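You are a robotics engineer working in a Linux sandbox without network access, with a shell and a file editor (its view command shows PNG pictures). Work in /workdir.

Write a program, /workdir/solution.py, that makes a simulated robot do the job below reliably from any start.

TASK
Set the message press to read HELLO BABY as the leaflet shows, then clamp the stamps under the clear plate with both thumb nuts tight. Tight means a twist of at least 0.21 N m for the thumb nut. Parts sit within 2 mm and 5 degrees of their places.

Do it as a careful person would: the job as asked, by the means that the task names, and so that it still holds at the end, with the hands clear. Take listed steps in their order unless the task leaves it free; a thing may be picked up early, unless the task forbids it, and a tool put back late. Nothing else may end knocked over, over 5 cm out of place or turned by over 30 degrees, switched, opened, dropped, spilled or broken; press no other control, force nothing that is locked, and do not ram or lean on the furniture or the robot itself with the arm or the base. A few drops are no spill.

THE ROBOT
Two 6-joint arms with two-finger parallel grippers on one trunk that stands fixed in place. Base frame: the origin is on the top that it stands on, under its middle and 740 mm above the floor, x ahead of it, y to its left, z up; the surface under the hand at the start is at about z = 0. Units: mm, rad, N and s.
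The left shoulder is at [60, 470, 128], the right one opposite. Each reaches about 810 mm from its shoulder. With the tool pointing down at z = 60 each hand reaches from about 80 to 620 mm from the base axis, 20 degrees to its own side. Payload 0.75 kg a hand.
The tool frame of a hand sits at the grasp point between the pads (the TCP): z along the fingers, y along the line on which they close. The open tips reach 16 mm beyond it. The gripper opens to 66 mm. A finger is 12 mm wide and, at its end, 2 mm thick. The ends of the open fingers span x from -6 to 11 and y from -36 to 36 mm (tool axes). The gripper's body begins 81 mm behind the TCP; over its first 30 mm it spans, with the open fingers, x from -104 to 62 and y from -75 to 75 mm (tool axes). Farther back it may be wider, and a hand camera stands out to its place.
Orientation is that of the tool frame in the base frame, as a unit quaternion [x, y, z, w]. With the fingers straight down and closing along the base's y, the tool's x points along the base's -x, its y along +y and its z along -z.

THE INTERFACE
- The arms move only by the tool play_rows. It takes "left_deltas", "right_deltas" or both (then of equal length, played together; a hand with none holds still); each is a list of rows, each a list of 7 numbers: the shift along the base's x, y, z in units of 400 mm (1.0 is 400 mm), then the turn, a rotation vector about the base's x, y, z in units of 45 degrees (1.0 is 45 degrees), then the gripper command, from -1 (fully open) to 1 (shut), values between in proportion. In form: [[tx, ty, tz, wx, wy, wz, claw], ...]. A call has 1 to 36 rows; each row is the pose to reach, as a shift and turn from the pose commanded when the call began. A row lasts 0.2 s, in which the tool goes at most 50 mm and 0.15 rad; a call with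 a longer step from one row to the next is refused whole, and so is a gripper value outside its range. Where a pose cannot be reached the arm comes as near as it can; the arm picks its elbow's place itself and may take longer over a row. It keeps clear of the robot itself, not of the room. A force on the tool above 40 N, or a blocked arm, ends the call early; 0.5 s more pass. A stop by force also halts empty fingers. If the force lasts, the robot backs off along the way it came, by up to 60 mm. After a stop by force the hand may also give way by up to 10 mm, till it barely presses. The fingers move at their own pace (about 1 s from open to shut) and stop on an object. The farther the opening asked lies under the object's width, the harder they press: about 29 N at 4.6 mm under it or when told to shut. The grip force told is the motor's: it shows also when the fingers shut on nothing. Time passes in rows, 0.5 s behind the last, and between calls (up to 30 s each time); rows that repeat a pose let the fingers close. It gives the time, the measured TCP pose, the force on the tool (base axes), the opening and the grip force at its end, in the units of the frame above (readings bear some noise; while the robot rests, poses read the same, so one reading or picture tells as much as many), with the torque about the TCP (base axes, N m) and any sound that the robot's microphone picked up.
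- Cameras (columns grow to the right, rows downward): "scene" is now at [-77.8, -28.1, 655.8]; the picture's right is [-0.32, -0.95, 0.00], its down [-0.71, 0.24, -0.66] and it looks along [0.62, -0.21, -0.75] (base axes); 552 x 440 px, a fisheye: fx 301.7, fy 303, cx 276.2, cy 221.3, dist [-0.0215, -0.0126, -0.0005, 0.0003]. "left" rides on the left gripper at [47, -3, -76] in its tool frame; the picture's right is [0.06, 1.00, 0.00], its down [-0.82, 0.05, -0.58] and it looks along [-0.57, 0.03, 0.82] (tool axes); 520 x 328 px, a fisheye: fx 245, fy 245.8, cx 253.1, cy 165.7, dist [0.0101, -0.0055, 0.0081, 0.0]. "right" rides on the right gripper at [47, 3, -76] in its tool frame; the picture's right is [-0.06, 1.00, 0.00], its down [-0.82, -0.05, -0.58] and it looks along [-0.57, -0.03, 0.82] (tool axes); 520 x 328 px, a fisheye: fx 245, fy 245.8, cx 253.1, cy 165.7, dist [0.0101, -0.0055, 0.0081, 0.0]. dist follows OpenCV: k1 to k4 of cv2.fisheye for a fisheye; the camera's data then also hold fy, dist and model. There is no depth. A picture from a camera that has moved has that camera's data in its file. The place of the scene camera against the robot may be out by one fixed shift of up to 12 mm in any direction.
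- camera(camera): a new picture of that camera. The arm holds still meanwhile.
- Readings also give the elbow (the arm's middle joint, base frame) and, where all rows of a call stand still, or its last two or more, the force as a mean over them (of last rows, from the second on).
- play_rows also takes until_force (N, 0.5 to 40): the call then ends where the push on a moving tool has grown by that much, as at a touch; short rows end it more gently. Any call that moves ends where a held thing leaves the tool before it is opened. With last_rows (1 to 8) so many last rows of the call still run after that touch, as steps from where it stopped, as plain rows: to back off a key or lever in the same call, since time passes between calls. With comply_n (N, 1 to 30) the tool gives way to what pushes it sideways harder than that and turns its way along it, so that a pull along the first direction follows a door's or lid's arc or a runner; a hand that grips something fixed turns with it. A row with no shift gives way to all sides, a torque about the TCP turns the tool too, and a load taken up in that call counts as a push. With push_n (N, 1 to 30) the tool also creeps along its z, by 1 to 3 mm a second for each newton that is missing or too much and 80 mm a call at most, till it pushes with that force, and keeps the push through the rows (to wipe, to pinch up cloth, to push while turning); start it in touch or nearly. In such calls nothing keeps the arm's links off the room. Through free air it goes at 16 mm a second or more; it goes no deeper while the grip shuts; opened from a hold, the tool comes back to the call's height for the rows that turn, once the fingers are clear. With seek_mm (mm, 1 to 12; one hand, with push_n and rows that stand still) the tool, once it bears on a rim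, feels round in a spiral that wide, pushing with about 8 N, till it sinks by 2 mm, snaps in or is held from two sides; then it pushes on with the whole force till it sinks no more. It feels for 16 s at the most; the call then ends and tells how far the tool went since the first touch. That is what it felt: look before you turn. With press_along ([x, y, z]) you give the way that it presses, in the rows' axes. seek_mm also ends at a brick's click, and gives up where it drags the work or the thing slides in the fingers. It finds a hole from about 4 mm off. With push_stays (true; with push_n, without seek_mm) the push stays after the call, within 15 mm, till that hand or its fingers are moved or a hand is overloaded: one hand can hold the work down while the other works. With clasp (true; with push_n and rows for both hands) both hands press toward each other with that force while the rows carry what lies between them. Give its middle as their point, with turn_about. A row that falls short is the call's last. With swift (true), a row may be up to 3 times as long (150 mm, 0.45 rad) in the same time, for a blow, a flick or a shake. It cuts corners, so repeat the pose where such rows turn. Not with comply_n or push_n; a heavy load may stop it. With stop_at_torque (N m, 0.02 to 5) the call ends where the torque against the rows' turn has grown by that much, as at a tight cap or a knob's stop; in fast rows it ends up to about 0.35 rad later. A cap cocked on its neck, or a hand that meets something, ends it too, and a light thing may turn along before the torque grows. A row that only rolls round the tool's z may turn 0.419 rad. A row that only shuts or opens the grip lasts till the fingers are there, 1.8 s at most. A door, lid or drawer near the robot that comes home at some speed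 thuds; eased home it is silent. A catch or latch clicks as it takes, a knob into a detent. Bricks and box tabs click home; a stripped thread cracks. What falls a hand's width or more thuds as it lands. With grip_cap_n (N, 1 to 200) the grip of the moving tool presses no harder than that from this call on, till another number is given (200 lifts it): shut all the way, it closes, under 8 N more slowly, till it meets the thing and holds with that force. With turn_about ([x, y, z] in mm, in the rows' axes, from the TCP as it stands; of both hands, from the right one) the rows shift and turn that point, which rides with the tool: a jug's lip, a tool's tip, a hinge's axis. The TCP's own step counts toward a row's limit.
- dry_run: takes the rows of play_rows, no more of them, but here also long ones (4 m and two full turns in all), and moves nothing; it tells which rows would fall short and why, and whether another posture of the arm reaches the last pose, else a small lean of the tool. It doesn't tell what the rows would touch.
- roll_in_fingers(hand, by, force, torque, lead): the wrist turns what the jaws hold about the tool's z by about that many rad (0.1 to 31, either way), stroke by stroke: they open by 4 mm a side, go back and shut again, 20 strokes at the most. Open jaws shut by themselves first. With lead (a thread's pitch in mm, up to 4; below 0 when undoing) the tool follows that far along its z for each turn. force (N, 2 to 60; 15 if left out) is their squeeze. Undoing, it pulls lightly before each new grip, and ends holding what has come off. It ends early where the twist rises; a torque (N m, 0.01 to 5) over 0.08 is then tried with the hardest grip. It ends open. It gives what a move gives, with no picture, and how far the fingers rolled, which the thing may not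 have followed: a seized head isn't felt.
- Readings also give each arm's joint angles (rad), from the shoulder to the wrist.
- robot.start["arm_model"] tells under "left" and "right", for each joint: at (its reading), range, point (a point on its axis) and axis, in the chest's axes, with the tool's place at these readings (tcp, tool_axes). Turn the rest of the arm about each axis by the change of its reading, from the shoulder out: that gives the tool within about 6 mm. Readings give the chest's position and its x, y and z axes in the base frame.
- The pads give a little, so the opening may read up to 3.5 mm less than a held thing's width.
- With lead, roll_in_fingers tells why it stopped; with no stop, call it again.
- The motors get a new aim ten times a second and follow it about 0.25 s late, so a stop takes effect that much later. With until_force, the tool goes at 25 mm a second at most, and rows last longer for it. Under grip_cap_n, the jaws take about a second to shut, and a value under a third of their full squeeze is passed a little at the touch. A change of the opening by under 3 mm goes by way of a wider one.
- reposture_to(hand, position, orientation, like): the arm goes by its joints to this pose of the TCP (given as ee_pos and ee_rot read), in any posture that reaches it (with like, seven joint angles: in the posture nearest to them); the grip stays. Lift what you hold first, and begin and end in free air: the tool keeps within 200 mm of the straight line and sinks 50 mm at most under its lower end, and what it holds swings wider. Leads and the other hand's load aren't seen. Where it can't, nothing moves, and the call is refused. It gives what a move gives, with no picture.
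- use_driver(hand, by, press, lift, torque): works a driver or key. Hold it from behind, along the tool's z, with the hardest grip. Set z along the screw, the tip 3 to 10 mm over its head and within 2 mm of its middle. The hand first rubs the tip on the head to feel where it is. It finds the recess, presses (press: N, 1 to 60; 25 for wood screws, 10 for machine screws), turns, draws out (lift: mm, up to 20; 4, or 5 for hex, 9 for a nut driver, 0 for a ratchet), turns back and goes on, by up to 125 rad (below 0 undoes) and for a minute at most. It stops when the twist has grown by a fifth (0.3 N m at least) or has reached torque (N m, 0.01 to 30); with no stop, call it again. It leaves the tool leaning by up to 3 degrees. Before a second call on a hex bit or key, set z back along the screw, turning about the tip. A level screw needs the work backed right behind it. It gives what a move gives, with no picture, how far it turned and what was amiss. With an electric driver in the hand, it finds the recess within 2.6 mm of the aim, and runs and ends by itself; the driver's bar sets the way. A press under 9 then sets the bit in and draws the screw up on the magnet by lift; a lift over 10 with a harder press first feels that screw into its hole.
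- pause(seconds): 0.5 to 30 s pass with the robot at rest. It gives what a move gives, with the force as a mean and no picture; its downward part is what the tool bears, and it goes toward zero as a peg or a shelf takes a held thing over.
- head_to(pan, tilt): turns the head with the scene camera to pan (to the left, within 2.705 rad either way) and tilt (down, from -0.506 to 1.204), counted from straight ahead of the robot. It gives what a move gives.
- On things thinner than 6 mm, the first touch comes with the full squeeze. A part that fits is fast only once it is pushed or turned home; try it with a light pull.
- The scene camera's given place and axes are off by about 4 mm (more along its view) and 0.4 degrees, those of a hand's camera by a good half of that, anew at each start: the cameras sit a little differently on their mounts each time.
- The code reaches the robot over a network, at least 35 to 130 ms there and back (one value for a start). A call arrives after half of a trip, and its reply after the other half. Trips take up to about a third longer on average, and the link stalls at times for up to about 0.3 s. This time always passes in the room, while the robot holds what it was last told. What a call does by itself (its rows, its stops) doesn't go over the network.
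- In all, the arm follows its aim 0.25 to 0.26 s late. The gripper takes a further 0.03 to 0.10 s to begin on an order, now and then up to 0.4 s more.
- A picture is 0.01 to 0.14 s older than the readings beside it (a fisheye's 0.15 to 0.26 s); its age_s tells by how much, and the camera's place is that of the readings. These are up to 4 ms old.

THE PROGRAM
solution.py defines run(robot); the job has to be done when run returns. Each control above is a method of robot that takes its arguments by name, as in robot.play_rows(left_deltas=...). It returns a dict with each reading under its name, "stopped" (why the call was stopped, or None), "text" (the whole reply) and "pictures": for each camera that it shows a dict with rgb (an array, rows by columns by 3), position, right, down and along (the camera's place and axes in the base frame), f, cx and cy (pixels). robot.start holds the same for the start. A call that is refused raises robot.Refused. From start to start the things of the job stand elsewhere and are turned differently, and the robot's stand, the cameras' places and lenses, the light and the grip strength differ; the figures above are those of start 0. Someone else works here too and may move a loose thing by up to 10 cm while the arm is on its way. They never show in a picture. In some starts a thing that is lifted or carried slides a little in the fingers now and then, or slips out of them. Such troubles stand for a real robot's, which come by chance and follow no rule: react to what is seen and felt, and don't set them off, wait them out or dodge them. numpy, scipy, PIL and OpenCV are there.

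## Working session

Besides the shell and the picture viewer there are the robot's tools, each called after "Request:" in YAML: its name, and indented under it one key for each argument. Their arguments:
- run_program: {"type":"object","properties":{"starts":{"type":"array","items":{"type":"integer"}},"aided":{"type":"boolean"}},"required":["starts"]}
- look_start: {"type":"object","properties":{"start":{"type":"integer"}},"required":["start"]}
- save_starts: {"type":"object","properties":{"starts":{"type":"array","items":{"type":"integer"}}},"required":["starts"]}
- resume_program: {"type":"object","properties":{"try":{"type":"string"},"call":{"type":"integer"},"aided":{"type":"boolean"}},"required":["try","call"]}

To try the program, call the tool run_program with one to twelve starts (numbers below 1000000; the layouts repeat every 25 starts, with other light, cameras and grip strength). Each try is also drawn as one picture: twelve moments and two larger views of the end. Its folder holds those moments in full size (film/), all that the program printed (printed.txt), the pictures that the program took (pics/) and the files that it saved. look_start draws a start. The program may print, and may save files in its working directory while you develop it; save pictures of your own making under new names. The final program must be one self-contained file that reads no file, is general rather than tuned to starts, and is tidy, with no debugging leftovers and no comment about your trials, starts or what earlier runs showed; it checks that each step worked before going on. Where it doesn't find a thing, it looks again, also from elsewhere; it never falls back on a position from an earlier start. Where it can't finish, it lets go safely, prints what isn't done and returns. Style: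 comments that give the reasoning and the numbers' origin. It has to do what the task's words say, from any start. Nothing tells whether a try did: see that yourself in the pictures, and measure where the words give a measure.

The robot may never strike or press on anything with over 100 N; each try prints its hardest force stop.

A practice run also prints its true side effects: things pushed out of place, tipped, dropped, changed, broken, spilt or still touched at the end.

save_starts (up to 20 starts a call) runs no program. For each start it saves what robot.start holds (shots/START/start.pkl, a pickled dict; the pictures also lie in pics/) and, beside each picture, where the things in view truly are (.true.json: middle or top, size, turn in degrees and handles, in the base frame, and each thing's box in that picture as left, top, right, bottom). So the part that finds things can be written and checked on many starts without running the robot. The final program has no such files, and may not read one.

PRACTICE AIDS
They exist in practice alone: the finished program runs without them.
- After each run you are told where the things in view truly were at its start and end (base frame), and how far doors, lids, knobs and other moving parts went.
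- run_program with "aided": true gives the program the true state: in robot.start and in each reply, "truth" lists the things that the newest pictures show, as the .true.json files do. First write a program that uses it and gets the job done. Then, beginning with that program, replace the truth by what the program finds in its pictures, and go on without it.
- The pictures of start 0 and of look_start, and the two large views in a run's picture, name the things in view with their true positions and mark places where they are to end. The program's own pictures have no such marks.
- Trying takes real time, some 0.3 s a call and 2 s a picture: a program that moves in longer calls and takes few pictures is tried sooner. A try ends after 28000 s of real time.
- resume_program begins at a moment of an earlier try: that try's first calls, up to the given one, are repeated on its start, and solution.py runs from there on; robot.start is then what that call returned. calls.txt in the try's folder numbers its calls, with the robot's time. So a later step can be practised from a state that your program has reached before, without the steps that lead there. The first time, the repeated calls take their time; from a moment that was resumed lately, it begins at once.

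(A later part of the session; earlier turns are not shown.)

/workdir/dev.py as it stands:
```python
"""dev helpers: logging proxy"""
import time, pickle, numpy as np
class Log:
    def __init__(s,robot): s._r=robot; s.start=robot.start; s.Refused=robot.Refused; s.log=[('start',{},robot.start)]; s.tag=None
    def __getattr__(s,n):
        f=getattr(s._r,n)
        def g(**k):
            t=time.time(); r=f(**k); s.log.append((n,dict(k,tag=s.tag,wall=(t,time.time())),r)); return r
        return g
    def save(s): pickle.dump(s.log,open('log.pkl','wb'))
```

```bash
cd /workdir; ls; wc -l src/*.py; cat build.sh
```

```text
__pycache__
an1.py
an2.py
an3.py
an4.py
an5.py
an6.py
an7.py
an8.py
ba.pkl
ba.py
ba2.pkl
ba2.py
ba3.py
build.sh
core.py
dev.py
dims.py
em.py
exp.py
fing.py
kin0.py
let.pkl
let.py
lst.py
mont.py
pics
runs
shots
solution.py
src
start0
sweep.py
v
vis0.py
zoom.py
  113 src/a_geom.py
  185 src/b_view.py
  113 src/c_models.py
   58 src/d_kin.py
  160 src/e_arm.py
  629 total
#!/bin/bash
cat $(ls src/*.py | sort) > core.py
```

```bash
cd /workdir; cat src/a_geom.py src/b_view.py
```

```text
import itertools
import math

import cv2
import numpy as np
from scipy import ndimage

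DEG = math.pi / 180
UP = np.array([0.0, 0.0, 1.0])


class Trouble(Exception):
    """A step did not work; the message tells what was seen or felt."""


# ------------------------------------------------------------------ poses (4 x 4, mm and rad)

def rot(vector):
    return cv2.Rodrigues(np.asarray(vector, float))[0]


def rotvec(matrix):
    return cv2.Rodrigues(np.ascontiguousarray(matrix[:3, :3]))[0].ravel()


def pose(place=(0, 0, 0), axes=np.eye(3)):
    result = np.eye(4)
    result[:3, :3], result[:3, 3] = axes, place
    return result


def flat(x, y, z=0.0, yaw=0.0):
    return pose((x, y, z), rot((0, 0, yaw)))


def inverse(p):
    return pose(-p[:3, :3].T @ p[:3, 3], p[:3, :3].T)


def apply(p, points):
    return np.asarray(points, float) @ p[:3, :3].T + p[:3, 3]


def from_twist(twist):
    return pose(twist[:3], rot(twist[3:]))


def to_twist(p):
    return np.r_[p[:3, 3], rotvec(p)]


def raised(p, height):
    return pose((0, 0, height)) @ p


def yaw_of(p):
    return math.atan2(p[1, 0], p[0, 0])


def tilt_of(p):
    return math.acos(np.clip(p[2, 2], -1, 1))


def apart(a, b):
    """Distance on the table between two poses."""
    return float(np.hypot(*(a[:2, 3] - b[:2, 3])))


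def wrap(angle):
    return (angle + math.pi) % (2 * math.pi) - math.pi


def unit(vectors):
    return vectors / (np.linalg.norm(vectors, axis=-1, keepdims=True) + 1e-12)


def spread(mm, rad):
    """Information matrix of a pose that is known to these standard deviations."""
    return np.diag(1 / np.r_[np.broadcast_to(mm, 3), np.broadcast_to(rad, 3)] ** 2)


def box(p, low, high):
    """A box in the frame p, as the pose of its middle and its half sizes."""
    low, high = np.asarray(low, float), np.asarray(high, float)
    return p @ pose((low + high) / 2), (high - low) / 2


def moved(p, boxes):
    return [(p @ middle, half) for middle, half in boxes]


def clearance(points, boxes):
    """Least distance of the points from the boxes; below zero inside one."""
    least = np.inf
    for middle, half in boxes:
        beyond = np.abs((points - middle[:3, 3]) @ middle[:3, :3]) - half
        gaps = np.linalg.norm(np.maximum(beyond, 0), axis=1) + np.minimum(beyond.max(axis=1), 0)
        least = min(least, gaps.min())
    return least


def hidden(points, boxes):
    """Which points (camera frame) lie behind one of the boxes."""
    result = np.zeros(len(points), bool)
    for middle, half in boxes:
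        eye = -middle[:3, 3] @ middle[:3, :3]
        rays = points @ middle[:3, :3] + 1e-9
        # The box is shrunk a little so that it does not hide its own outline.
        a, b = (0.15 - half - eye) / rays, (half - 0.15 - eye) / rays
        enter, leave = np.minimum(a, b).max(axis=1), np.maximum(a, b).min(axis=1)
        result |= (enter < leave) & (enter < 1) & (leave > 0)
    return result


# ------------------------------------------------------------------ pictures and outline fitting

STEP, INK, TEAL, PINK, DARK = range(5)      # what a picture shows across a line of a model


def lines(corners, kind, pitch, margin=1.5, closed=False):
    """Samples (place, direction, kind) along a polyline; blur rounds corners, so they are left out."""
    corners = np.asarray(corners, float)
    samples = []
    for a, b in zip(corners, np.roll(corners, -1, axis=0) if closed else corners[1:]):
        length = np.linalg.norm(b - a)
        inner = max(length - 2 * margin, 0.0)
        count = int(inner / pitch) + 1
        for s in (np.arange(count) + 0.5) / count * inner + (length - inner) / 2:
            samples.append(np.r_[a + (b - a) * s / length, (b - a) / length, kind])
    return np.array(samples)


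def rectangle(half_x, half_y, z, kind, pitch, margin=1.5, at=(0, 0)):
    corners = [(at[0] + sx * half_x, at[1] + sy * half_y, z) for sx, sy in ((1, 1), (-1, 1), (-1, -1), (1, -1))]
    return lines(corners, kind, pitch, margin, closed=True)


def circle(radius, z, kind, count, at=(0, 0)):
    a = np.arange(count) * 2 * math.pi / count
    c, s, zero = np.cos(a), np.sin(a), np.zeros(count)
    return np.c_[at[0] + radius * c, at[1] + radius * s, zero + z, -s, c, zero, zero + kind]


def placed(p, samples):
    return np.c_[apply(p, samples[:, :3]), samples[:, 3:6] @ p[:3, :3].T, samples[:, 6]]


class View:
    """A picture with its lens, the camera's pose, and a mask of what the fingers cover."""

    def __init__(self, picture):
        self.focal = np.array([picture["f"], picture.get("fy", picture["f"])])
        self.centre = np.array([picture["cx"], picture["cy"]])
        self.bend = np.asarray(picture.get("dist", np.zeros(4)), float)
        axes = np.array([picture["right"], picture["down"], picture["along"]], float).T
        u, _, vt = np.linalg.svd(axes)
        self.pose = pose(picture["position"], u @ vt)
        self.rgb = np.asarray(picture["rgb"], np.float32)
        red, green, blue = np.moveaxis(self.rgb, 2, 0)
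        self.grey = self.rgb.mean(axis=2)
        self.layers = np.dstack([self.grey, red - green, blue - green])
        self.size = np.array(self.grey.shape[::-1])
        # The fisheye leaves the corners of the picture black.
        black = ndimage.binary_opening(self.rgb.max(axis=2) < 14, iterations=2)
        self.covered = ndimage.binary_dilation(black, iterations=4)

    def _bent(self, angle):
        return angle * (1 + sum(k * angle ** (2 * i + 2) for i, k in enumerate(self.bend)))

    def project(self, points):
        """Pixels of points in the camera's frame."""
        radius = np.hypot(points[..., 0], points[..., 1]) + 1e-9
        angle = np.minimum(np.arctan2(radius, points[..., 2]), 1.5)
        return points[..., :2] * (self._bent(angle) / radius)[..., None] * self.focal + self.centre

    def pixels(self, points):
        """Pixels of points in the base frame."""
        return self.project(apply(inverse(self.pose), points))

    def rays(self, pixels):
        plane = (np.asarray(pixels, float) - self.centre) / self.focal
        bent = np.linalg.norm(plane, axis=-1) + 1e-9
        angle = bent
        for _ in range(5):
            angle = angle * bent / self._bent(angle)
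        return np.concatenate([plane * (np.sin(angle) / bent)[..., None], np.cos(angle)[..., None]], axis=-1)

    def on_level(self, pixels, height):
        """Where the pixels' rays meet a level plane."""
        rays = self.rays(pixels) @ self.pose[:3, :3].T
        return self.pose[:3, 3] + rays * ((height - self.pose[2, 3]) / np.minimum(rays[..., 2], -1e-3))[..., None]

    def sample(self, image, pixels):
        grid = pixels.astype(np.float32).reshape(-1, pixels.shape[-2], 2)
        values = cv2.remap(image, grid, None, cv2.INTER_LINEAR, borderMode=cv2.BORDER_REPLICATE)
        return values.reshape(pixels.shape[:-1] + image.shape[2:])

    def shows(self, pixels):
        inside = np.all((pixels > 2) & (pixels < self.size - 3), axis=-1)
        columns, rows = np.moveaxis(np.clip(np.round(pixels), 0, self.size - 1).astype(int), -1, 0)
        return inside & ~self.covered[rows, columns]

    def answers(self, samples, reach):
        """How strongly the picture shows each sample's (camera frame) line, at offsets across it."""
        points, directions, kind = samples[:, :3], samples[:, 3:6], samples[:, 6]
        at = self.project(points)
        along = unit(self.project(points + 0.3 * directions) - at)
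        normal = np.c_[along[:, 1], -along[:, 0]]       # to the left, where a signed outline has its inside
        offsets = np.arange(-reach - 4, reach + 4.1, 0.5)
        track = at[:, None] + normal[:, None] * offsets[None, :, None]
        profile = sum(self.sample(self.layers, track + side * along[:, None]) for side in (-1, 0, 1)) / 3
        slope = ndimage.gaussian_filter1d(profile, 1.3 + reach / 10, axis=1, order=1) * 2
        answer = np.sqrt(slope[..., 0] ** 2 + 2 * (slope[..., 1:] ** 2).sum(axis=2))
        answer[kind == TEAL] = -2 * slope[kind == TEAL, :, 1]
        answer[kind == PINK] = slope[kind == PINK, :, 1]
        answer[kind == DARK] = -slope[kind == DARK, :, 0]
        if np.any(kind == INK):
            # An ink stroke is 1.7 mm wide: the filter is matched to its width in this picture.
            width = 1.7 * self.focal[0] / np.linalg.norm(points[kind == INK], axis=1).mean()
            sigma = max(0.9, 0.35 * width)
            bend = ndimage.gaussian_filter1d(profile[kind == INK, :, 0], 2 * sigma, axis=1, order=2)
            answer[kind == INK] = 4 * sigma * bend
        return at, normal, offsets[7:-7], answer[:, 7:-7]

    def slopes(self, p, local, normal):
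        """How far each point moves along its normal, in pixels, per mm and rad of the model's pose."""
        points = apply(p, local)
        at = self.project(points)
        slope = np.stack([np.einsum("ij,ij->i", self.project(points + 0.05 * axis) - at, normal) / 0.05
                          for axis in p[:3, :3].T], axis=1)
        return np.c_[slope, np.cross(local, slope)]

    def fit(self, samples, guess, prior, reaches=(6, 2, 2), own=(), others=(), start=None):
        """Moves a model (its pose in the camera's frame) till its lines lie on the picture's.

        prior is the information on the guess; own (model frame) and others (camera frame) are boxes
        that may hide lines. Each reach is how many pixels are searched across the lines in one round.
        """
        p, result = guess if start is None else start, Fit(guess, np.zeros((6, 6)), 0.0, 0)
        for reach in reaches:
            points = apply(p, samples[:, :3])
            seen = samples[self.shows(self.project(points)) & ~hidden(points, moved(p, own) + list(others))]
            if len(seen) < 6:
                break
            at, normal, offsets, answer = self.answers(placed(p, seen), reach)
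            jacobian, off = self.slopes(p, seen[:, :3], normal), to_twist(inverse(guess) @ p)
            if reach > 3:
                p = p @ from_twist(best_step(answer, offsets, jacobian, prior, off))
                continue
            shift, weight = nearest_peaks(answer, offsets)
            step = np.zeros(6)
            for _ in range(5):
                # Cauchy weights; neighbouring samples err alike, so each counts as good to 0.7 pixel.
                miss = shift - jacobian @ step
                trust = weight / (1 + (miss / (0.25 * reach)) ** 2) / 0.7 ** 2
                information = jacobian.T @ (jacobian * trust[:, None])
                step += np.linalg.solve(information + prior, jacobian.T @ (trust * miss) - prior @ (off + step))
            p = p @ from_twist(step)
            result = Fit(p, information, float(np.mean(weight * np.exp(-0.5 * (miss / 0.8) ** 2))), len(seen))
        return result


def best_step(answer, offsets, jacobian, prior, off):
    """Random search for the step that most lines favour together, so that no single one traps the fit."""
    merit = np.clip(answer, -3, 30)
    merit = np.pad(merit / (np.abs(merit) + 8), ((0, 0), (1, 1)))
    # Steps are drawn from the prior, narrowed so that the lines stay within the offsets searched.
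    width = np.linalg.inv(prior + jacobian.T @ jacobian / len(jacobian) * (2.5 / offsets[-1]) ** 2)
    middle, random, best = np.zeros(6), np.random.default_rng(0), (-np.inf, None)
    for _ in range(5):
        steps = middle + random.standard_normal((800, 6)) @ np.linalg.cholesky(width).T
        steps[0] = middle if best[1] is None else best[1]
        places = np.clip(np.round((steps @ jacobian.T - offsets[0]) * 2).astype(int) + 1, 0, merit.shape[1] - 1)
        scores = merit[np.arange(len(merit)), places].sum(axis=1)
        scores -= 0.5 * np.einsum("ij,jk,ik->i", steps + off, prior, steps + off)
        top = steps[np.argsort(-scores)[:20]]
        best, middle = (scores.max(), top[0]), top[:5].mean(axis=0)
        width = 0.2 * width + 0.8 * np.cov(top.T)
    return best[1]


def nearest_peaks(answer, offsets):
    """The offset of the likeliest line for each sample, and a weight (zero: none found)."""
    peaks = (answer[:, 1:-1] >= answer[:, :-2]) & (answer[:, 1:-1] > answer[:, 2:])
    merit = peaks * np.sqrt(np.clip(answer[:, 1:-1], 0, 25)) * np.exp(-0.5 * (offsets[1:-1] / (0.6 * offsets[-1])) ** 2)
    best, rows = merit.argmax(axis=1) + 1, np.arange(len(answer))
    before, top, after = answer[rows, best - 1], answer[rows, best], answer[rows, best + 1]
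    shift = offsets[best] + np.clip(0.25 * (before - after) / (before - 2 * top + after - 1e-9), -0.5, 0.5)
    # The grain gives slopes of about 1 grey level a pixel; from 6 on an edge counts in full.
    return shift, np.clip((top - 1.2) / 5, 0, 1) * (merit.max(axis=1) > 0)


class Fit:
    """A fitted pose, its information matrix, the share of lines that agree, and how many were in view."""

    def __init__(self, p, information, quality, count):
        self.pose, self.information, self.quality, self.count = p, information, quality, count
```

```bash
cd /workdir; cat src/c_models.py src/d_kin.py
```

```text
# ------------------------------------------------------------------ the things, in mm
# All sizes were measured in close pictures from the hand cameras.

# A fingertip ends 16.6 mm beyond the TCP and its middle lies 3.3 mm toward the camera.
TIPS = np.array([3.3, 0.0, 16.6])


def finger_lines(opening):
    """The three straight outlines of each finger that the hand's camera sees (tool frame)."""
    outlines = (((7.3, 0.05, 16.6), (1.7, 0.05, 16.6), 1.2), ((-5.7, 1.2, 4.8), (-17.8, 4.6, -28.8), 3),
                ((15.4, 17.3, -18.6), (10.2, 6.9, 6.6), 2.3))
    samples = []
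    for side in (1, -1):
        for a, b, pitch in outlines:
            ends = (np.array([a, b]) + (0, opening / 2, 0)) * (1, side, 1)
            samples.append(lines(ends[::side], DARK, pitch, margin=0))
    return np.vstack(samples)


def finger_slice(opening, side, back):
    """Corners of a finger's cross-section so far behind its tip."""
    half, inner, outer = 4.9 + 0.36 * back, opening / 2 + 0.1 * back, opening / 2 + 2.8 + 0.41 * back
    narrow = 4.9 + 0.21 * back
    return np.array([(TIPS[0] + x, side * y, TIPS[2] - back)
                     for x, y in ((-half, inner), (half, inner), (narrow, outer), (-narrow, outer))])



# A stamp's frame lies under its foot; x is the letter's up and y its left.
HEAD = box(np.eye(4), (-13, -11, 5), (13, 11, 22))
FOOT = box(np.eye(4), (-9, -6.5, 0), (9, 6.5, 5))
FACE = 22.0

# Each letter's strokes, as (right, up) from the middle of the face.
LETTERS = {
    "A": [[(-6.2, -8.3), (0, 8.3), (6.2, -8.3)], [(-4.2, -3.1), (4.2, -3.1)]],
    "B": [[(-5.2, 0), (2.3, 0), (4.7, 2.2), (4.7, 6.1), (2.3, 8.3), (-5.2, 8.3), (-5.2, -8.3), (2.6, -8.3),
           (5.7, -6), (5.7, -2.3), (2.3, 0)]],
    "E": [[(5.2, 8.3), (-5.2, 8.3), (-5.2, -8.3), (5.2, -8.3)], [(-5.2, 0), (3.1, 0)]],
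    "F": [[(5.2, 8.3), (-5.2, 8.3), (-5.2, -8.3)], [(-5.2, 0), (3.1, 0)]],
    "H": [[(-5.2, 8.3), (-5.2, -8.3)], [(5.2, 8.3), (5.2, -8.3)], [(-5.2, 0), (5.2, 0)]],
    "L": [[(-5.2, 8.3), (-5.2, -8.3), (5.2, -8.3)]],
    "O": [[(-2.6, 8.3), (2.6, 8.3), (5.7, 5), (5.7, -5), (2.6, -8.3), (-2.6, -8.3), (-5.7, -5), (-5.7, 5),
           (-2.6, 8.3)]],
    "R": [[(-5.2, -8.3), (-5.2, 8.3), (2.6, 8.3), (5.2, 6.1), (5.2, 2.4), (2.6, 0.2), (-5.2, 0.2)],
          [(-0.3, 0.2), (5.3, -8.3)]],
    "V": [[(-6.2, 8.3), (0, -8.3), (6.2, 8.3)]],
    "Y": [[(-5.7, 8.3), (0, 0), (5.7, 8.3)], [(0, 0), (0, -8.3)]],
}


def box_lines(shape, pitch=2.5):
    middle, (x, y, z) = shape
    upright = [lines([(a * x, b * y, -z), (a * x, b * y, z)], STEP, pitch, 2) for a in (1, -1) for b in (1, -1)]
    return placed(middle, np.vstack([rectangle(x, y, z, STEP, pitch, 2), rectangle(x, y, -z, STEP, pitch, 2), *upright]))


def stamp_lines(letter):
    strokes = [lines([(0.985 * up, -0.985 * right, FACE) for right, up in stroke], INK, 1.5, 1.3) for stroke in LETTERS.get(letter, ())]
    return np.vstack([box_lines(HEAD), *strokes])


# The press's frame lies on the table under its middle, with x away from the robot.
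DECK, SEAT = 22.0, 11.0         # heights of the deck, and of a seated stamp's lowest point
POCKETS = [(21.95, (2 - i) * 25.57) for i in range(5)] + [(-21.95, (1.5 - i) * 25.57) for i in range(4)]


def press_lines(eye):
    """The deck, its brackets, and the rims and ledges of the pockets, as seen from eye (press frame)."""
    samples = [rectangle(43.95, 100, DECK, STEP, 5, 4)]
    for at in POCKETS:
        ledge = rectangle(10.9, 9.3, DECK - 7.9, DARK, 4.5, 2, at)
        rays = eye - ledge[:, :3]
        hiding = (rays[:, 0] * ledge[:, 4] - rays[:, 1] * ledge[:, 3]) / rays[:, 2] * 7.9
        samples += [rectangle(13.2, 11.4, DECK, DARK, 4.5, 3, at), ledge[hiding < 1.4]]
    bracket = np.array([(44.5, 76), (54.95, 76), (54.95, 112), (24, 112), (24, 100.5)])
    for signs in itertools.product((1, -1), repeat=2):
        samples.append(lines(np.c_[bracket * signs, np.full(5, DECK - 1.9)], STEP, 5, 2))
    return np.vstack(samples)


def facing(samples, eye):
    """Which samples of a level outline lie on its side toward the eye."""
    rays = eye - samples[:, :3]
    return rays[:, 0] * samples[:, 4] > rays[:, 1] * samples[:, 3]


# The plate's frame lies under its middle, with y along it as on the press.
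STUDS = [(0, 84), (0, -84)]
KNOB = box(np.eye(4), (-12, -12, 21.5), (12, 12, 35))
SHEET = box(np.eye(4), (-39, -99, 0), (39, 99, 4))


def plate_lines(eye):
    upper, lower = circle(13.7, 33.5, TEAL, 28), circle(13.7, 21.7, TEAL, 28)
    holes = [circle(3.6, 1.7, STEP, 10, at) for at in STUDS]
    return np.vstack([rectangle(39.2, 99, 1, STEP, 6, 8), upper[~facing(upper, eye)], lower[facing(lower, eye)], *holes])


# A nut is a disc with eight lobes, one of them along x, on a narrower hub.
NUT = box(np.eye(4), (-12, -12, 0), (12, 12, 15))


def nut_lines(eye):
    def ring(z, kind):
        angles = (np.arange(8)[:, None] * 45 + (-15, -7, 0, 7, 15)).ravel() * DEG + np.array([[0], [0.01]])
        radii = 12.9 + 1.1 * np.abs(np.cos(4 * angles))
        at, ahead = np.stack([radii * np.cos(angles), radii * np.sin(angles), np.full(angles.shape, z)], axis=-1)
        return np.c_[at, unit(ahead - at), np.full(len(at), kind)]

    near = facing(ring(15, PINK), eye)
    return np.vstack([ring(15, PINK)[~near], ring(15, STEP)[near], ring(4.9, PINK)[near], circle(3.16, 15, DARK, 12)])

# ------------------------------------------------------------------ an arm's geometry

JOINTS = [0, 1, 3, 4, 5, 6]     # the readings list seven joints, of which the third is fixed


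class Linkage:
    """Waist, shoulder, elbow and a roll-pitch-roll wrist, with the sizes of the robot's arm model."""

    def __init__(self, model, chest):
        points = np.array(model["point"])[JOINTS] + chest
        self.limits = np.array(model["range"])[JOINTS]
        self.hand = float(np.sign(model["axis"][0][2]))
        self.shoulder = points[1]
        reach = points[2] - points[1]
        self.upper = np.linalg.norm(reach)
        self.crank = math.acos(reach[2] / self.upper) - model["at"][1]
        self.fore = np.linalg.norm(points[4] - points[2])
        self.tool = np.linalg.norm(np.array(model["tcp"]) + chest - points[4])

    def frames(self, q):
        """The frames behind the waist, shoulder, elbow, forearm roll and wrist, and the tool's."""
        s = self.hand
        steps = (pose(self.shoulder, rot((0, 0, s * q[0]))), pose(axes=rot((0, q[1], 0))),
                 pose(self.upper * np.array([math.sin(self.crank), 0, math.cos(self.crank)]), rot((0, q[2], 0))),
                 flat(0, 0, self.fore, s * q[3]), pose(axes=rot((0, q[4], 0))), flat(0, 0, self.tool, s * q[5]))
        return list(itertools.accumulate(steps, np.matmul))

    def forward(self, q):
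        return self.frames(q)[-1]

    def jacobian(self, q):
        frames = self.frames(q)
        axes = np.array([f[:3, 1] if i in (1, 2, 4) else self.hand * f[:3, 2] for i, f in enumerate(frames)])
        return np.c_[np.cross(axes, frames[-1][:3, 3] - np.array([f[:3, 3] for f in frames])), axes].T

    def backward(self, p):
        """Joint angles with the elbow up, or None beyond the arm's length."""
        x, y, z = p[:3, 3] - self.tool * p[:3, 2] - self.shoulder
        waist, out = math.atan2(y, x), math.hypot(x, y)
        length = math.hypot(out, z)
        cosine = (length ** 2 - self.upper ** 2 - self.fore ** 2) / (2 * self.upper * self.fore)
        if abs(cosine) >= 1:
            return None
        bend = math.acos(cosine)
        lift = math.atan2(out, z) - math.atan2(self.fore * math.sin(bend), self.upper + self.fore * cosine)
        wrist = (rot((0, 0, waist)) @ rot((0, lift + bend, 0))).T @ p[:3, :3]
        return np.array([self.hand * waist, lift - self.crank, bend + self.crank,
                         self.hand * math.atan2(wrist[1, 2], wrist[0, 2]), math.acos(np.clip(wrist[2, 2], -1, 1)),
                         self.hand * math.atan2(wrist[2, 1], -wrist[2, 0])])

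    def loads(self, q):
        """Measures of the weight's lever on the upper arm, the forearm and the hand."""
        frames = self.frames(q)
        lever = np.cross(frames[-1][:3, 2], UP)
        return np.array([math.sin(q[1] + self.crank), math.sin(q[1] + q[2]),
                         -self.hand * lever @ frames[3][:3, 2], -lever @ frames[4][:3, 1]])
```

```bash
cd /workdir; cat src/e_arm.py; cat exp.py
```

```text
# ------------------------------------------------------------------ moving a soft arm

FULL_OPENING = 66.0
ROW_MM, ROW_RAD = 42.0, 0.125       # a full step; the robot takes 50 mm and 0.15 rad a row
READING_ERROR = 1.3e-3              # the joints are read in steps of 1.5 mrad


class Arm:
    """One arm with its camera. Poses are where the tool truly is, as far as the camera has shown."""

    def __init__(self, robot, name):
        self.robot, self.name = robot, name
        self.link = Linkage(robot.start["arm_model"][name], np.array(robot.start["chest position"]))
        self.reply = robot.start
        self.q = self.reading()
        # A joint moves only once its aim leads it by this much (rad); the first guess is refined on the way.
        self.friction = np.array([4.2, 10.0, 8.5, 3.0, 3.0, 4.0]) * 1e-3
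        self.way = np.zeros(6)
        self.doubt = np.array([np.full(6, 0.005 ** 2), np.zeros(6), (0.2 * self.friction) ** 2])
        self.aim = self.aim_for(self.q, self.way)
        self.asked = FULL_OPENING
        self.errors = np.zeros(10)
        self.mount = inverse(self.link.forward(self.q)) @ View(robot.start["pictures"][name]).pose

    def reading(self):
        return np.array(self.reply[self.name + "_joint angles"])[JOINTS]

    @property
    def opening(self):
        return self.reply[self.name + "_grip_width"]

    @property
    def pose(self):
        return self.pose_at(self.q)

    def bend(self, q, errors):
        """True minus read joint angles: six offsets, and four gives that grow with the load."""
        upper, fore, twist, hand = self.link.loads(q)
        return errors[:6] + (0, errors[6] * upper + errors[7] * fore, errors[8] * (fore - 1), errors[9] * twist,
                             errors[9] * hand, 0)

    def pose_at(self, q, errors=None):
        return self.link.forward(q + self.bend(q, self.errors if errors is None else errors))

    def joints_for(self, p, margin=0.06):
        """The readings that put the tool at p, or None within the margin of a joint's limit or a straight arm."""
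        q = self.link.backward(p)
        if q is None:
            return None
        q = q - self.bend(q, self.errors)
        inside = np.all((q > self.link.limits[:, 0] + margin) & (q < self.link.limits[:, 1] - margin))
        return q if inside and q[2] - self.link.crank > 0.2 + 2 * margin else None

    def aim_for(self, q, way):
        """The command that holds the joints at q: against their sag, and against the friction of their last way."""
        upper, fore, twist, hand = self.link.loads(q)
        sag = np.array([0, 15 * upper + 7.5 * fore, 11 * fore, 8 * twist, 10 * hand, 0]) * 1e-3
        return self.link.forward(q - sag + self.friction * way)

    def straight(self, start, p):
        """Joint path along a straight line of the tool, or None."""
        first = self.pose_at(start)
        shift, turn = p[:3, 3] - first[:3, 3], rotvec(p[:3, :3] @ first[:3, :3].T)
        count = 1 + int(max(np.linalg.norm(shift) / 15, np.linalg.norm(turn) / 0.1))
        path = [start]
        for share in np.arange(1, count + 1) / count:
            q = self.joints_for(pose(first[:3, 3] + share * shift, rot(share * turn) @ first[:3, :3]), 0.02)
            if q is None or np.abs(q - path[-1]).max() > 0.6:
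                return None
            path.append(q)
        return path[1:]

    def go(self, *poses, **options):
        """Moves in straight lines through the poses."""
        path = [self.q]
        for p in poses:
            part = self.straight(path[-1], p)
            if part is None:
                raise Trouble(f"the {self.name} arm does not reach {np.round(p[:3, 3])}")
            path += part
        self.follow(path, **options)

    def follow(self, path, pace=1.0, **options):
        """Moves along a joint path, easing in and out so that the joints do not swing past its end."""
        frames = [self.link.forward(q) for q in path]
        steps = [to_twist(inverse(a) @ b) for a, b in zip(frames, frames[1:])]
        length = np.cumsum([0] + [1e-6 + max(np.linalg.norm(s[:3]) / ROW_MM, np.linalg.norm(s[3:]) / ROW_RAD)
                                  for s in steps])
        marks, step = [length[-1]], 0.06
        while marks[-1] > step:
            marks.append(marks[-1] - step)
            step = min(2.2 * step, pace, 0.3 + 0.5 * marks[-1])
        self.play([np.array([np.interp(mark, length, joint) for joint in np.transpose(path)]) for mark in marks[::-1]],
                  **options)

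    def play(self, path, opening=None, touching=False, rest=1, **options):
        """Plays one row for each joint vector. With touching, the hand may be held back by what it meets."""
        self.asked = self.asked if opening is None else opening
        before, way_before, q, aims = self.q, self.way, self.q, [self.aim]
        for after in path:
            self.way = np.where(np.abs(after - q) > 2e-4, np.sign(after - q), self.way)
            q, last = after, aims[-1]
            step = to_twist(inverse(last) @ self.aim_for(q, self.way))
            parts = 1 + int(max(np.linalg.norm(step[:3]) / 49, np.linalg.norm(step[3:]) / 0.147))
            aims += [last @ from_twist(step * (i + 1) / parts) for i in range(parts)]
        aims = aims[1:] + aims[-1:] * rest
        for first in range(0, len(aims), 36):
            rows = [[*map(float, (a[:3, 3] - self.aim[:3, 3]) / 400),
                     *map(float, rotvec(a[:3, :3] @ self.aim[:3, :3].T) / (45 * DEG)),
                     1 - 2 * self.asked / FULL_OPENING] for a in aims[first:first + 36]]
            self.reply = self.robot.play_rows(**{self.name + "_deltas": rows}, **options)
            self.aim = aims[first:first + 36][-1]
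            if self.reply["stopped"] or "out of reach" in self.reply["text"]:
                self.lose_track()
                raise Trouble(f"the {self.name} arm was stopped: {self.reply['stopped'] or 'out of reach'}")
        if touching:
            self.q = q
        else:
            self.settle(q, self.way - way_before, np.linalg.norm(q - before))

    def settle(self, planned, turned, travel):
        """A Kalman filter for each joint weighs plan against reading, and learns the friction from reversals."""
        place, both, friction = self.doubt
        place = place + 2 * turned * both + turned ** 2 * friction + 0.0004 ** 2 + (0.006 * min(travel, 1)) ** 2
        both = both + turned * friction
        surprise, total = self.reading() - planned, place + READING_ERROR ** 2
        self.q = planned + place / total * surprise
        self.friction = np.clip(self.friction - both / total * np.clip(surprise, -0.006, 0.006), 1e-3, 0.02)
        self.doubt = np.array([place - place ** 2 / total, both - place * both / total,
                               friction - both ** 2 / total + 0.0001 ** 2])
        self.aim = self.aim_for(self.q, self.way)

    def lose_track(self):
        """After a stop or one of the robot's own routines, the command lies near the readings."""
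        self.q, self.way = self.reading(), np.zeros(6)
        self.aim = self.aim_for(self.q, self.way)
        self.doubt[:2] = ((0.02 ** 2,), (0,))

    def grip(self, opening, **options):
        """Moves only the fingers; such a row lasts till they are there."""
        self.asked = opening
        row = [0.0] * 6 + [1 - 2 * opening / FULL_OPENING]
        self.reply = self.robot.play_rows(**{self.name + "_deltas": [row, row]}, **options)

    def look(self):
        """A picture of the hand's camera, placed by the joints and with the fingers masked."""
        view = View(self.robot.camera(camera=self.name)["pictures"][self.name])
        view.pose = self.pose @ self.mount
        self.mask_fingers(view, self.opening)
        return view

    def mask_fingers(self, view, opening):
        mask = np.zeros(view.grey.shape, np.uint8)
        for side in (1, -1):
            corners = np.vstack([finger_slice(opening, side, back) for back in range(0, 60, 6)])
            outline = view.project(apply(inverse(self.mount), corners))
            cv2.fillConvexPoly(mask, cv2.convexHull(outline.round().astype(np.int32)), 1)
        view.covered = view.covered | (cv2.dilate(mask, np.ones((7, 7), np.uint8)) > 0)
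"""dev helpers for aided experiments"""
from core import *
from dev import Log
np.set_printoptions(linewidth=220,suppress=True,precision=2)
DOWN=rot((0,math.pi,0))
def tool(p,yaw=0,pitch=0,roll=0):
    return pose(p,rot((0,0,yaw*DEG))@rot((0,-pitch*DEG,0))@rot((roll*DEG,0,0))@DOWN)
def coarse(v,g,sd0):
    l=np.log(v.rgb+8);c=l[...,1]-l[...,0]
    teal=np.clip((c-np.percentile(c[~v.covered],35)-.1)/.1,0,1).astype(np.float32);teal[v.covered|(v.grey<45)]=0
    teal=cv2.GaussianBlur(teal,(0,0),1.5)
    pos=[];neg=[]
    for a in(1,-1):
        for b in(1,-1):
            pos+=[(a*50,b*v_,18) for v_ in(80,88,96,106)]+[(a*u,b*106,18) for u in(27,34,42)]
            neg+=[(a*39,b*v_,20) for v_ in(80,88,96)]+[(a*u,b*95,20) for u in(24,32)]+[(a*50,b*66,18),(a*12,b*106,18)]
    X=apply(g,np.array(pos+neg,float));w=np.r_[np.ones(len(pos)),-np.ones(len(neg))]
    rs=np.random.default_rng(0);best=np.zeros(6);sd=np.array(sd0)
    for it in range(6):
        V=best+rs.normal(size=(2000,6))*sd;V[0]=best
        Y=X[None]+np.cross(V[:,None,3:],X[None])+V[:,None,:3]
        s=v.sample(teal,v.project(Y))@w-.3*((V/sd0)**2).sum(1)
        best=V[s.argmax()];sd=sd*.65
    return from_twist(best)@g
def PL(g): return press_lines(inverse(g)[:3,3])
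def solve(arm,S,press):
    sd=np.r_[[.04]*6,[.006]*4,5,5,.01];x0=np.r_[np.zeros(6),.004,-.003,-.015,-.003,press[:2,3],0]
    x=np.r_[arm.errors,press[:2,3],0]
    def res(x):
        out=[(x-x0)/sd]
        for q,f in S:
            e=to_twist(inverse(f.pose)@inverse(arm.pose_at(q,x[:10])@arm.mount)@flat(x[10],x[11],0,x[12]))
            C=np.linalg.inv(f.information+1e-6*np.eye(6))*4+np.diag([.7]*3+[.004]*3)**2
            r=np.linalg.solve(np.linalg.cholesky(C),e);out.append(r/(1+r@r/20)**.25)
        return np.concatenate(out)
    for it in range(6):
        r=res(x);J=np.array([(res(x+np.eye(13)[j]*sd[j]*.01)-r)/.01 for j in range(13)]).T
        x=x-np.linalg.lstsq(J,r,rcond=None)[0]*sd
    arm.errors=x[:10];return flat(x[10],x[11],0,x[12])
def calibrate(arm,press):
    v=View(arm.robot.start['pictures'][arm.name])
    f=v.fit(finger_lines(arm.opening),inverse(arm.mount),spread(2.5,.004),(12,8,4,2,2));arm.mount=inverse(f.pose)
    print('mount',f.quality,arm.mount[:3,3])
    S=[];c=press[:3,3];s=1 if arm.name=='left' else -1;P=press
    for i,(yaw,pit,z) in enumerate(((0,-15,150),(-s*90,-10,130),(-s*160,-10,130),(s*10,-10,100),(-s*60,10,110))):
        T=tool(c+(0,s*25,z),yaw,pit)
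        if arm.joints_for(T) is None: print('skip',i);continue
        arm.go(T);v=arm.look();g=inverse(v.pose)@P
        st=coarse(v,g,np.array([5,5,5,.04,.04,.04])*(1 if i<2 else .5))
        f=v.fit(PL(st),g,spread(8,.04) if i<2 else spread(4,.015),(8,4,2,2),start=st);S.append((arm.q,f))
        P=solve(arm,S,press);print(i,round(f.quality,2),f.count,to_twist(inverse(g)@f.pose)*[1,1,1,1e3,1e3,1e3],arm.errors*1e3,P[:2,3],arm.friction*1e3)
    return P
def find_stamp(v,P,letter):
    g=inverse(v.pose)@P
    l=np.log(v.rgb+8);m=(l[...,0]+l[...,2]-2*l[...,1]>.35)&~v.covered
    n,lab,st,ce=cv2.connectedComponentsWithStats(m.astype(np.uint8));u=v.project(apply(g,(0,0,22)))
    i=np.argmin([np.hypot(*(c-u))+(1e3 if s[4]<40 else 0) for c,s in zip(ce,st)]);c=st[i,:2]+st[i,2:4]/2
    a=apply(g,(0,0,22));g=pose(v.rays(c)*np.linalg.norm(a)-a)@g
    f=v.fit(stamp_lines(letter),g,spread((4,4,2),(.015,.015,.05)),(10,4,2,2),own=[HEAD])
    return f
def truth(robot,name):
    return [t for t in robot.start['truth'] if name in t['name']]
def tpose(t,h): return flat(*t['centre'][:2],t['centre'][2]-h,np.radians(t['yaw']+90))
def grasp(P,depth,turn=0,pitch=0):
    return P@tool((0,0,22-depth),90+turn,pitch)@pose(-TIPS)
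def show(arm,tag):
    r=arm.reply;h=arm.name
    print(tag,arm.pose[:3,3],'F',r.get(h+'_mean force',r[h+'_ft_force']),'M',r[h+'_moment'],'w',r[h+'_grip_width'],r[h+'_finger_force'],'t',r['t'],r['stopped'],[l for l in r['text'].split('\n') if 'sound' in l.lower() or 'heard' in l])
```

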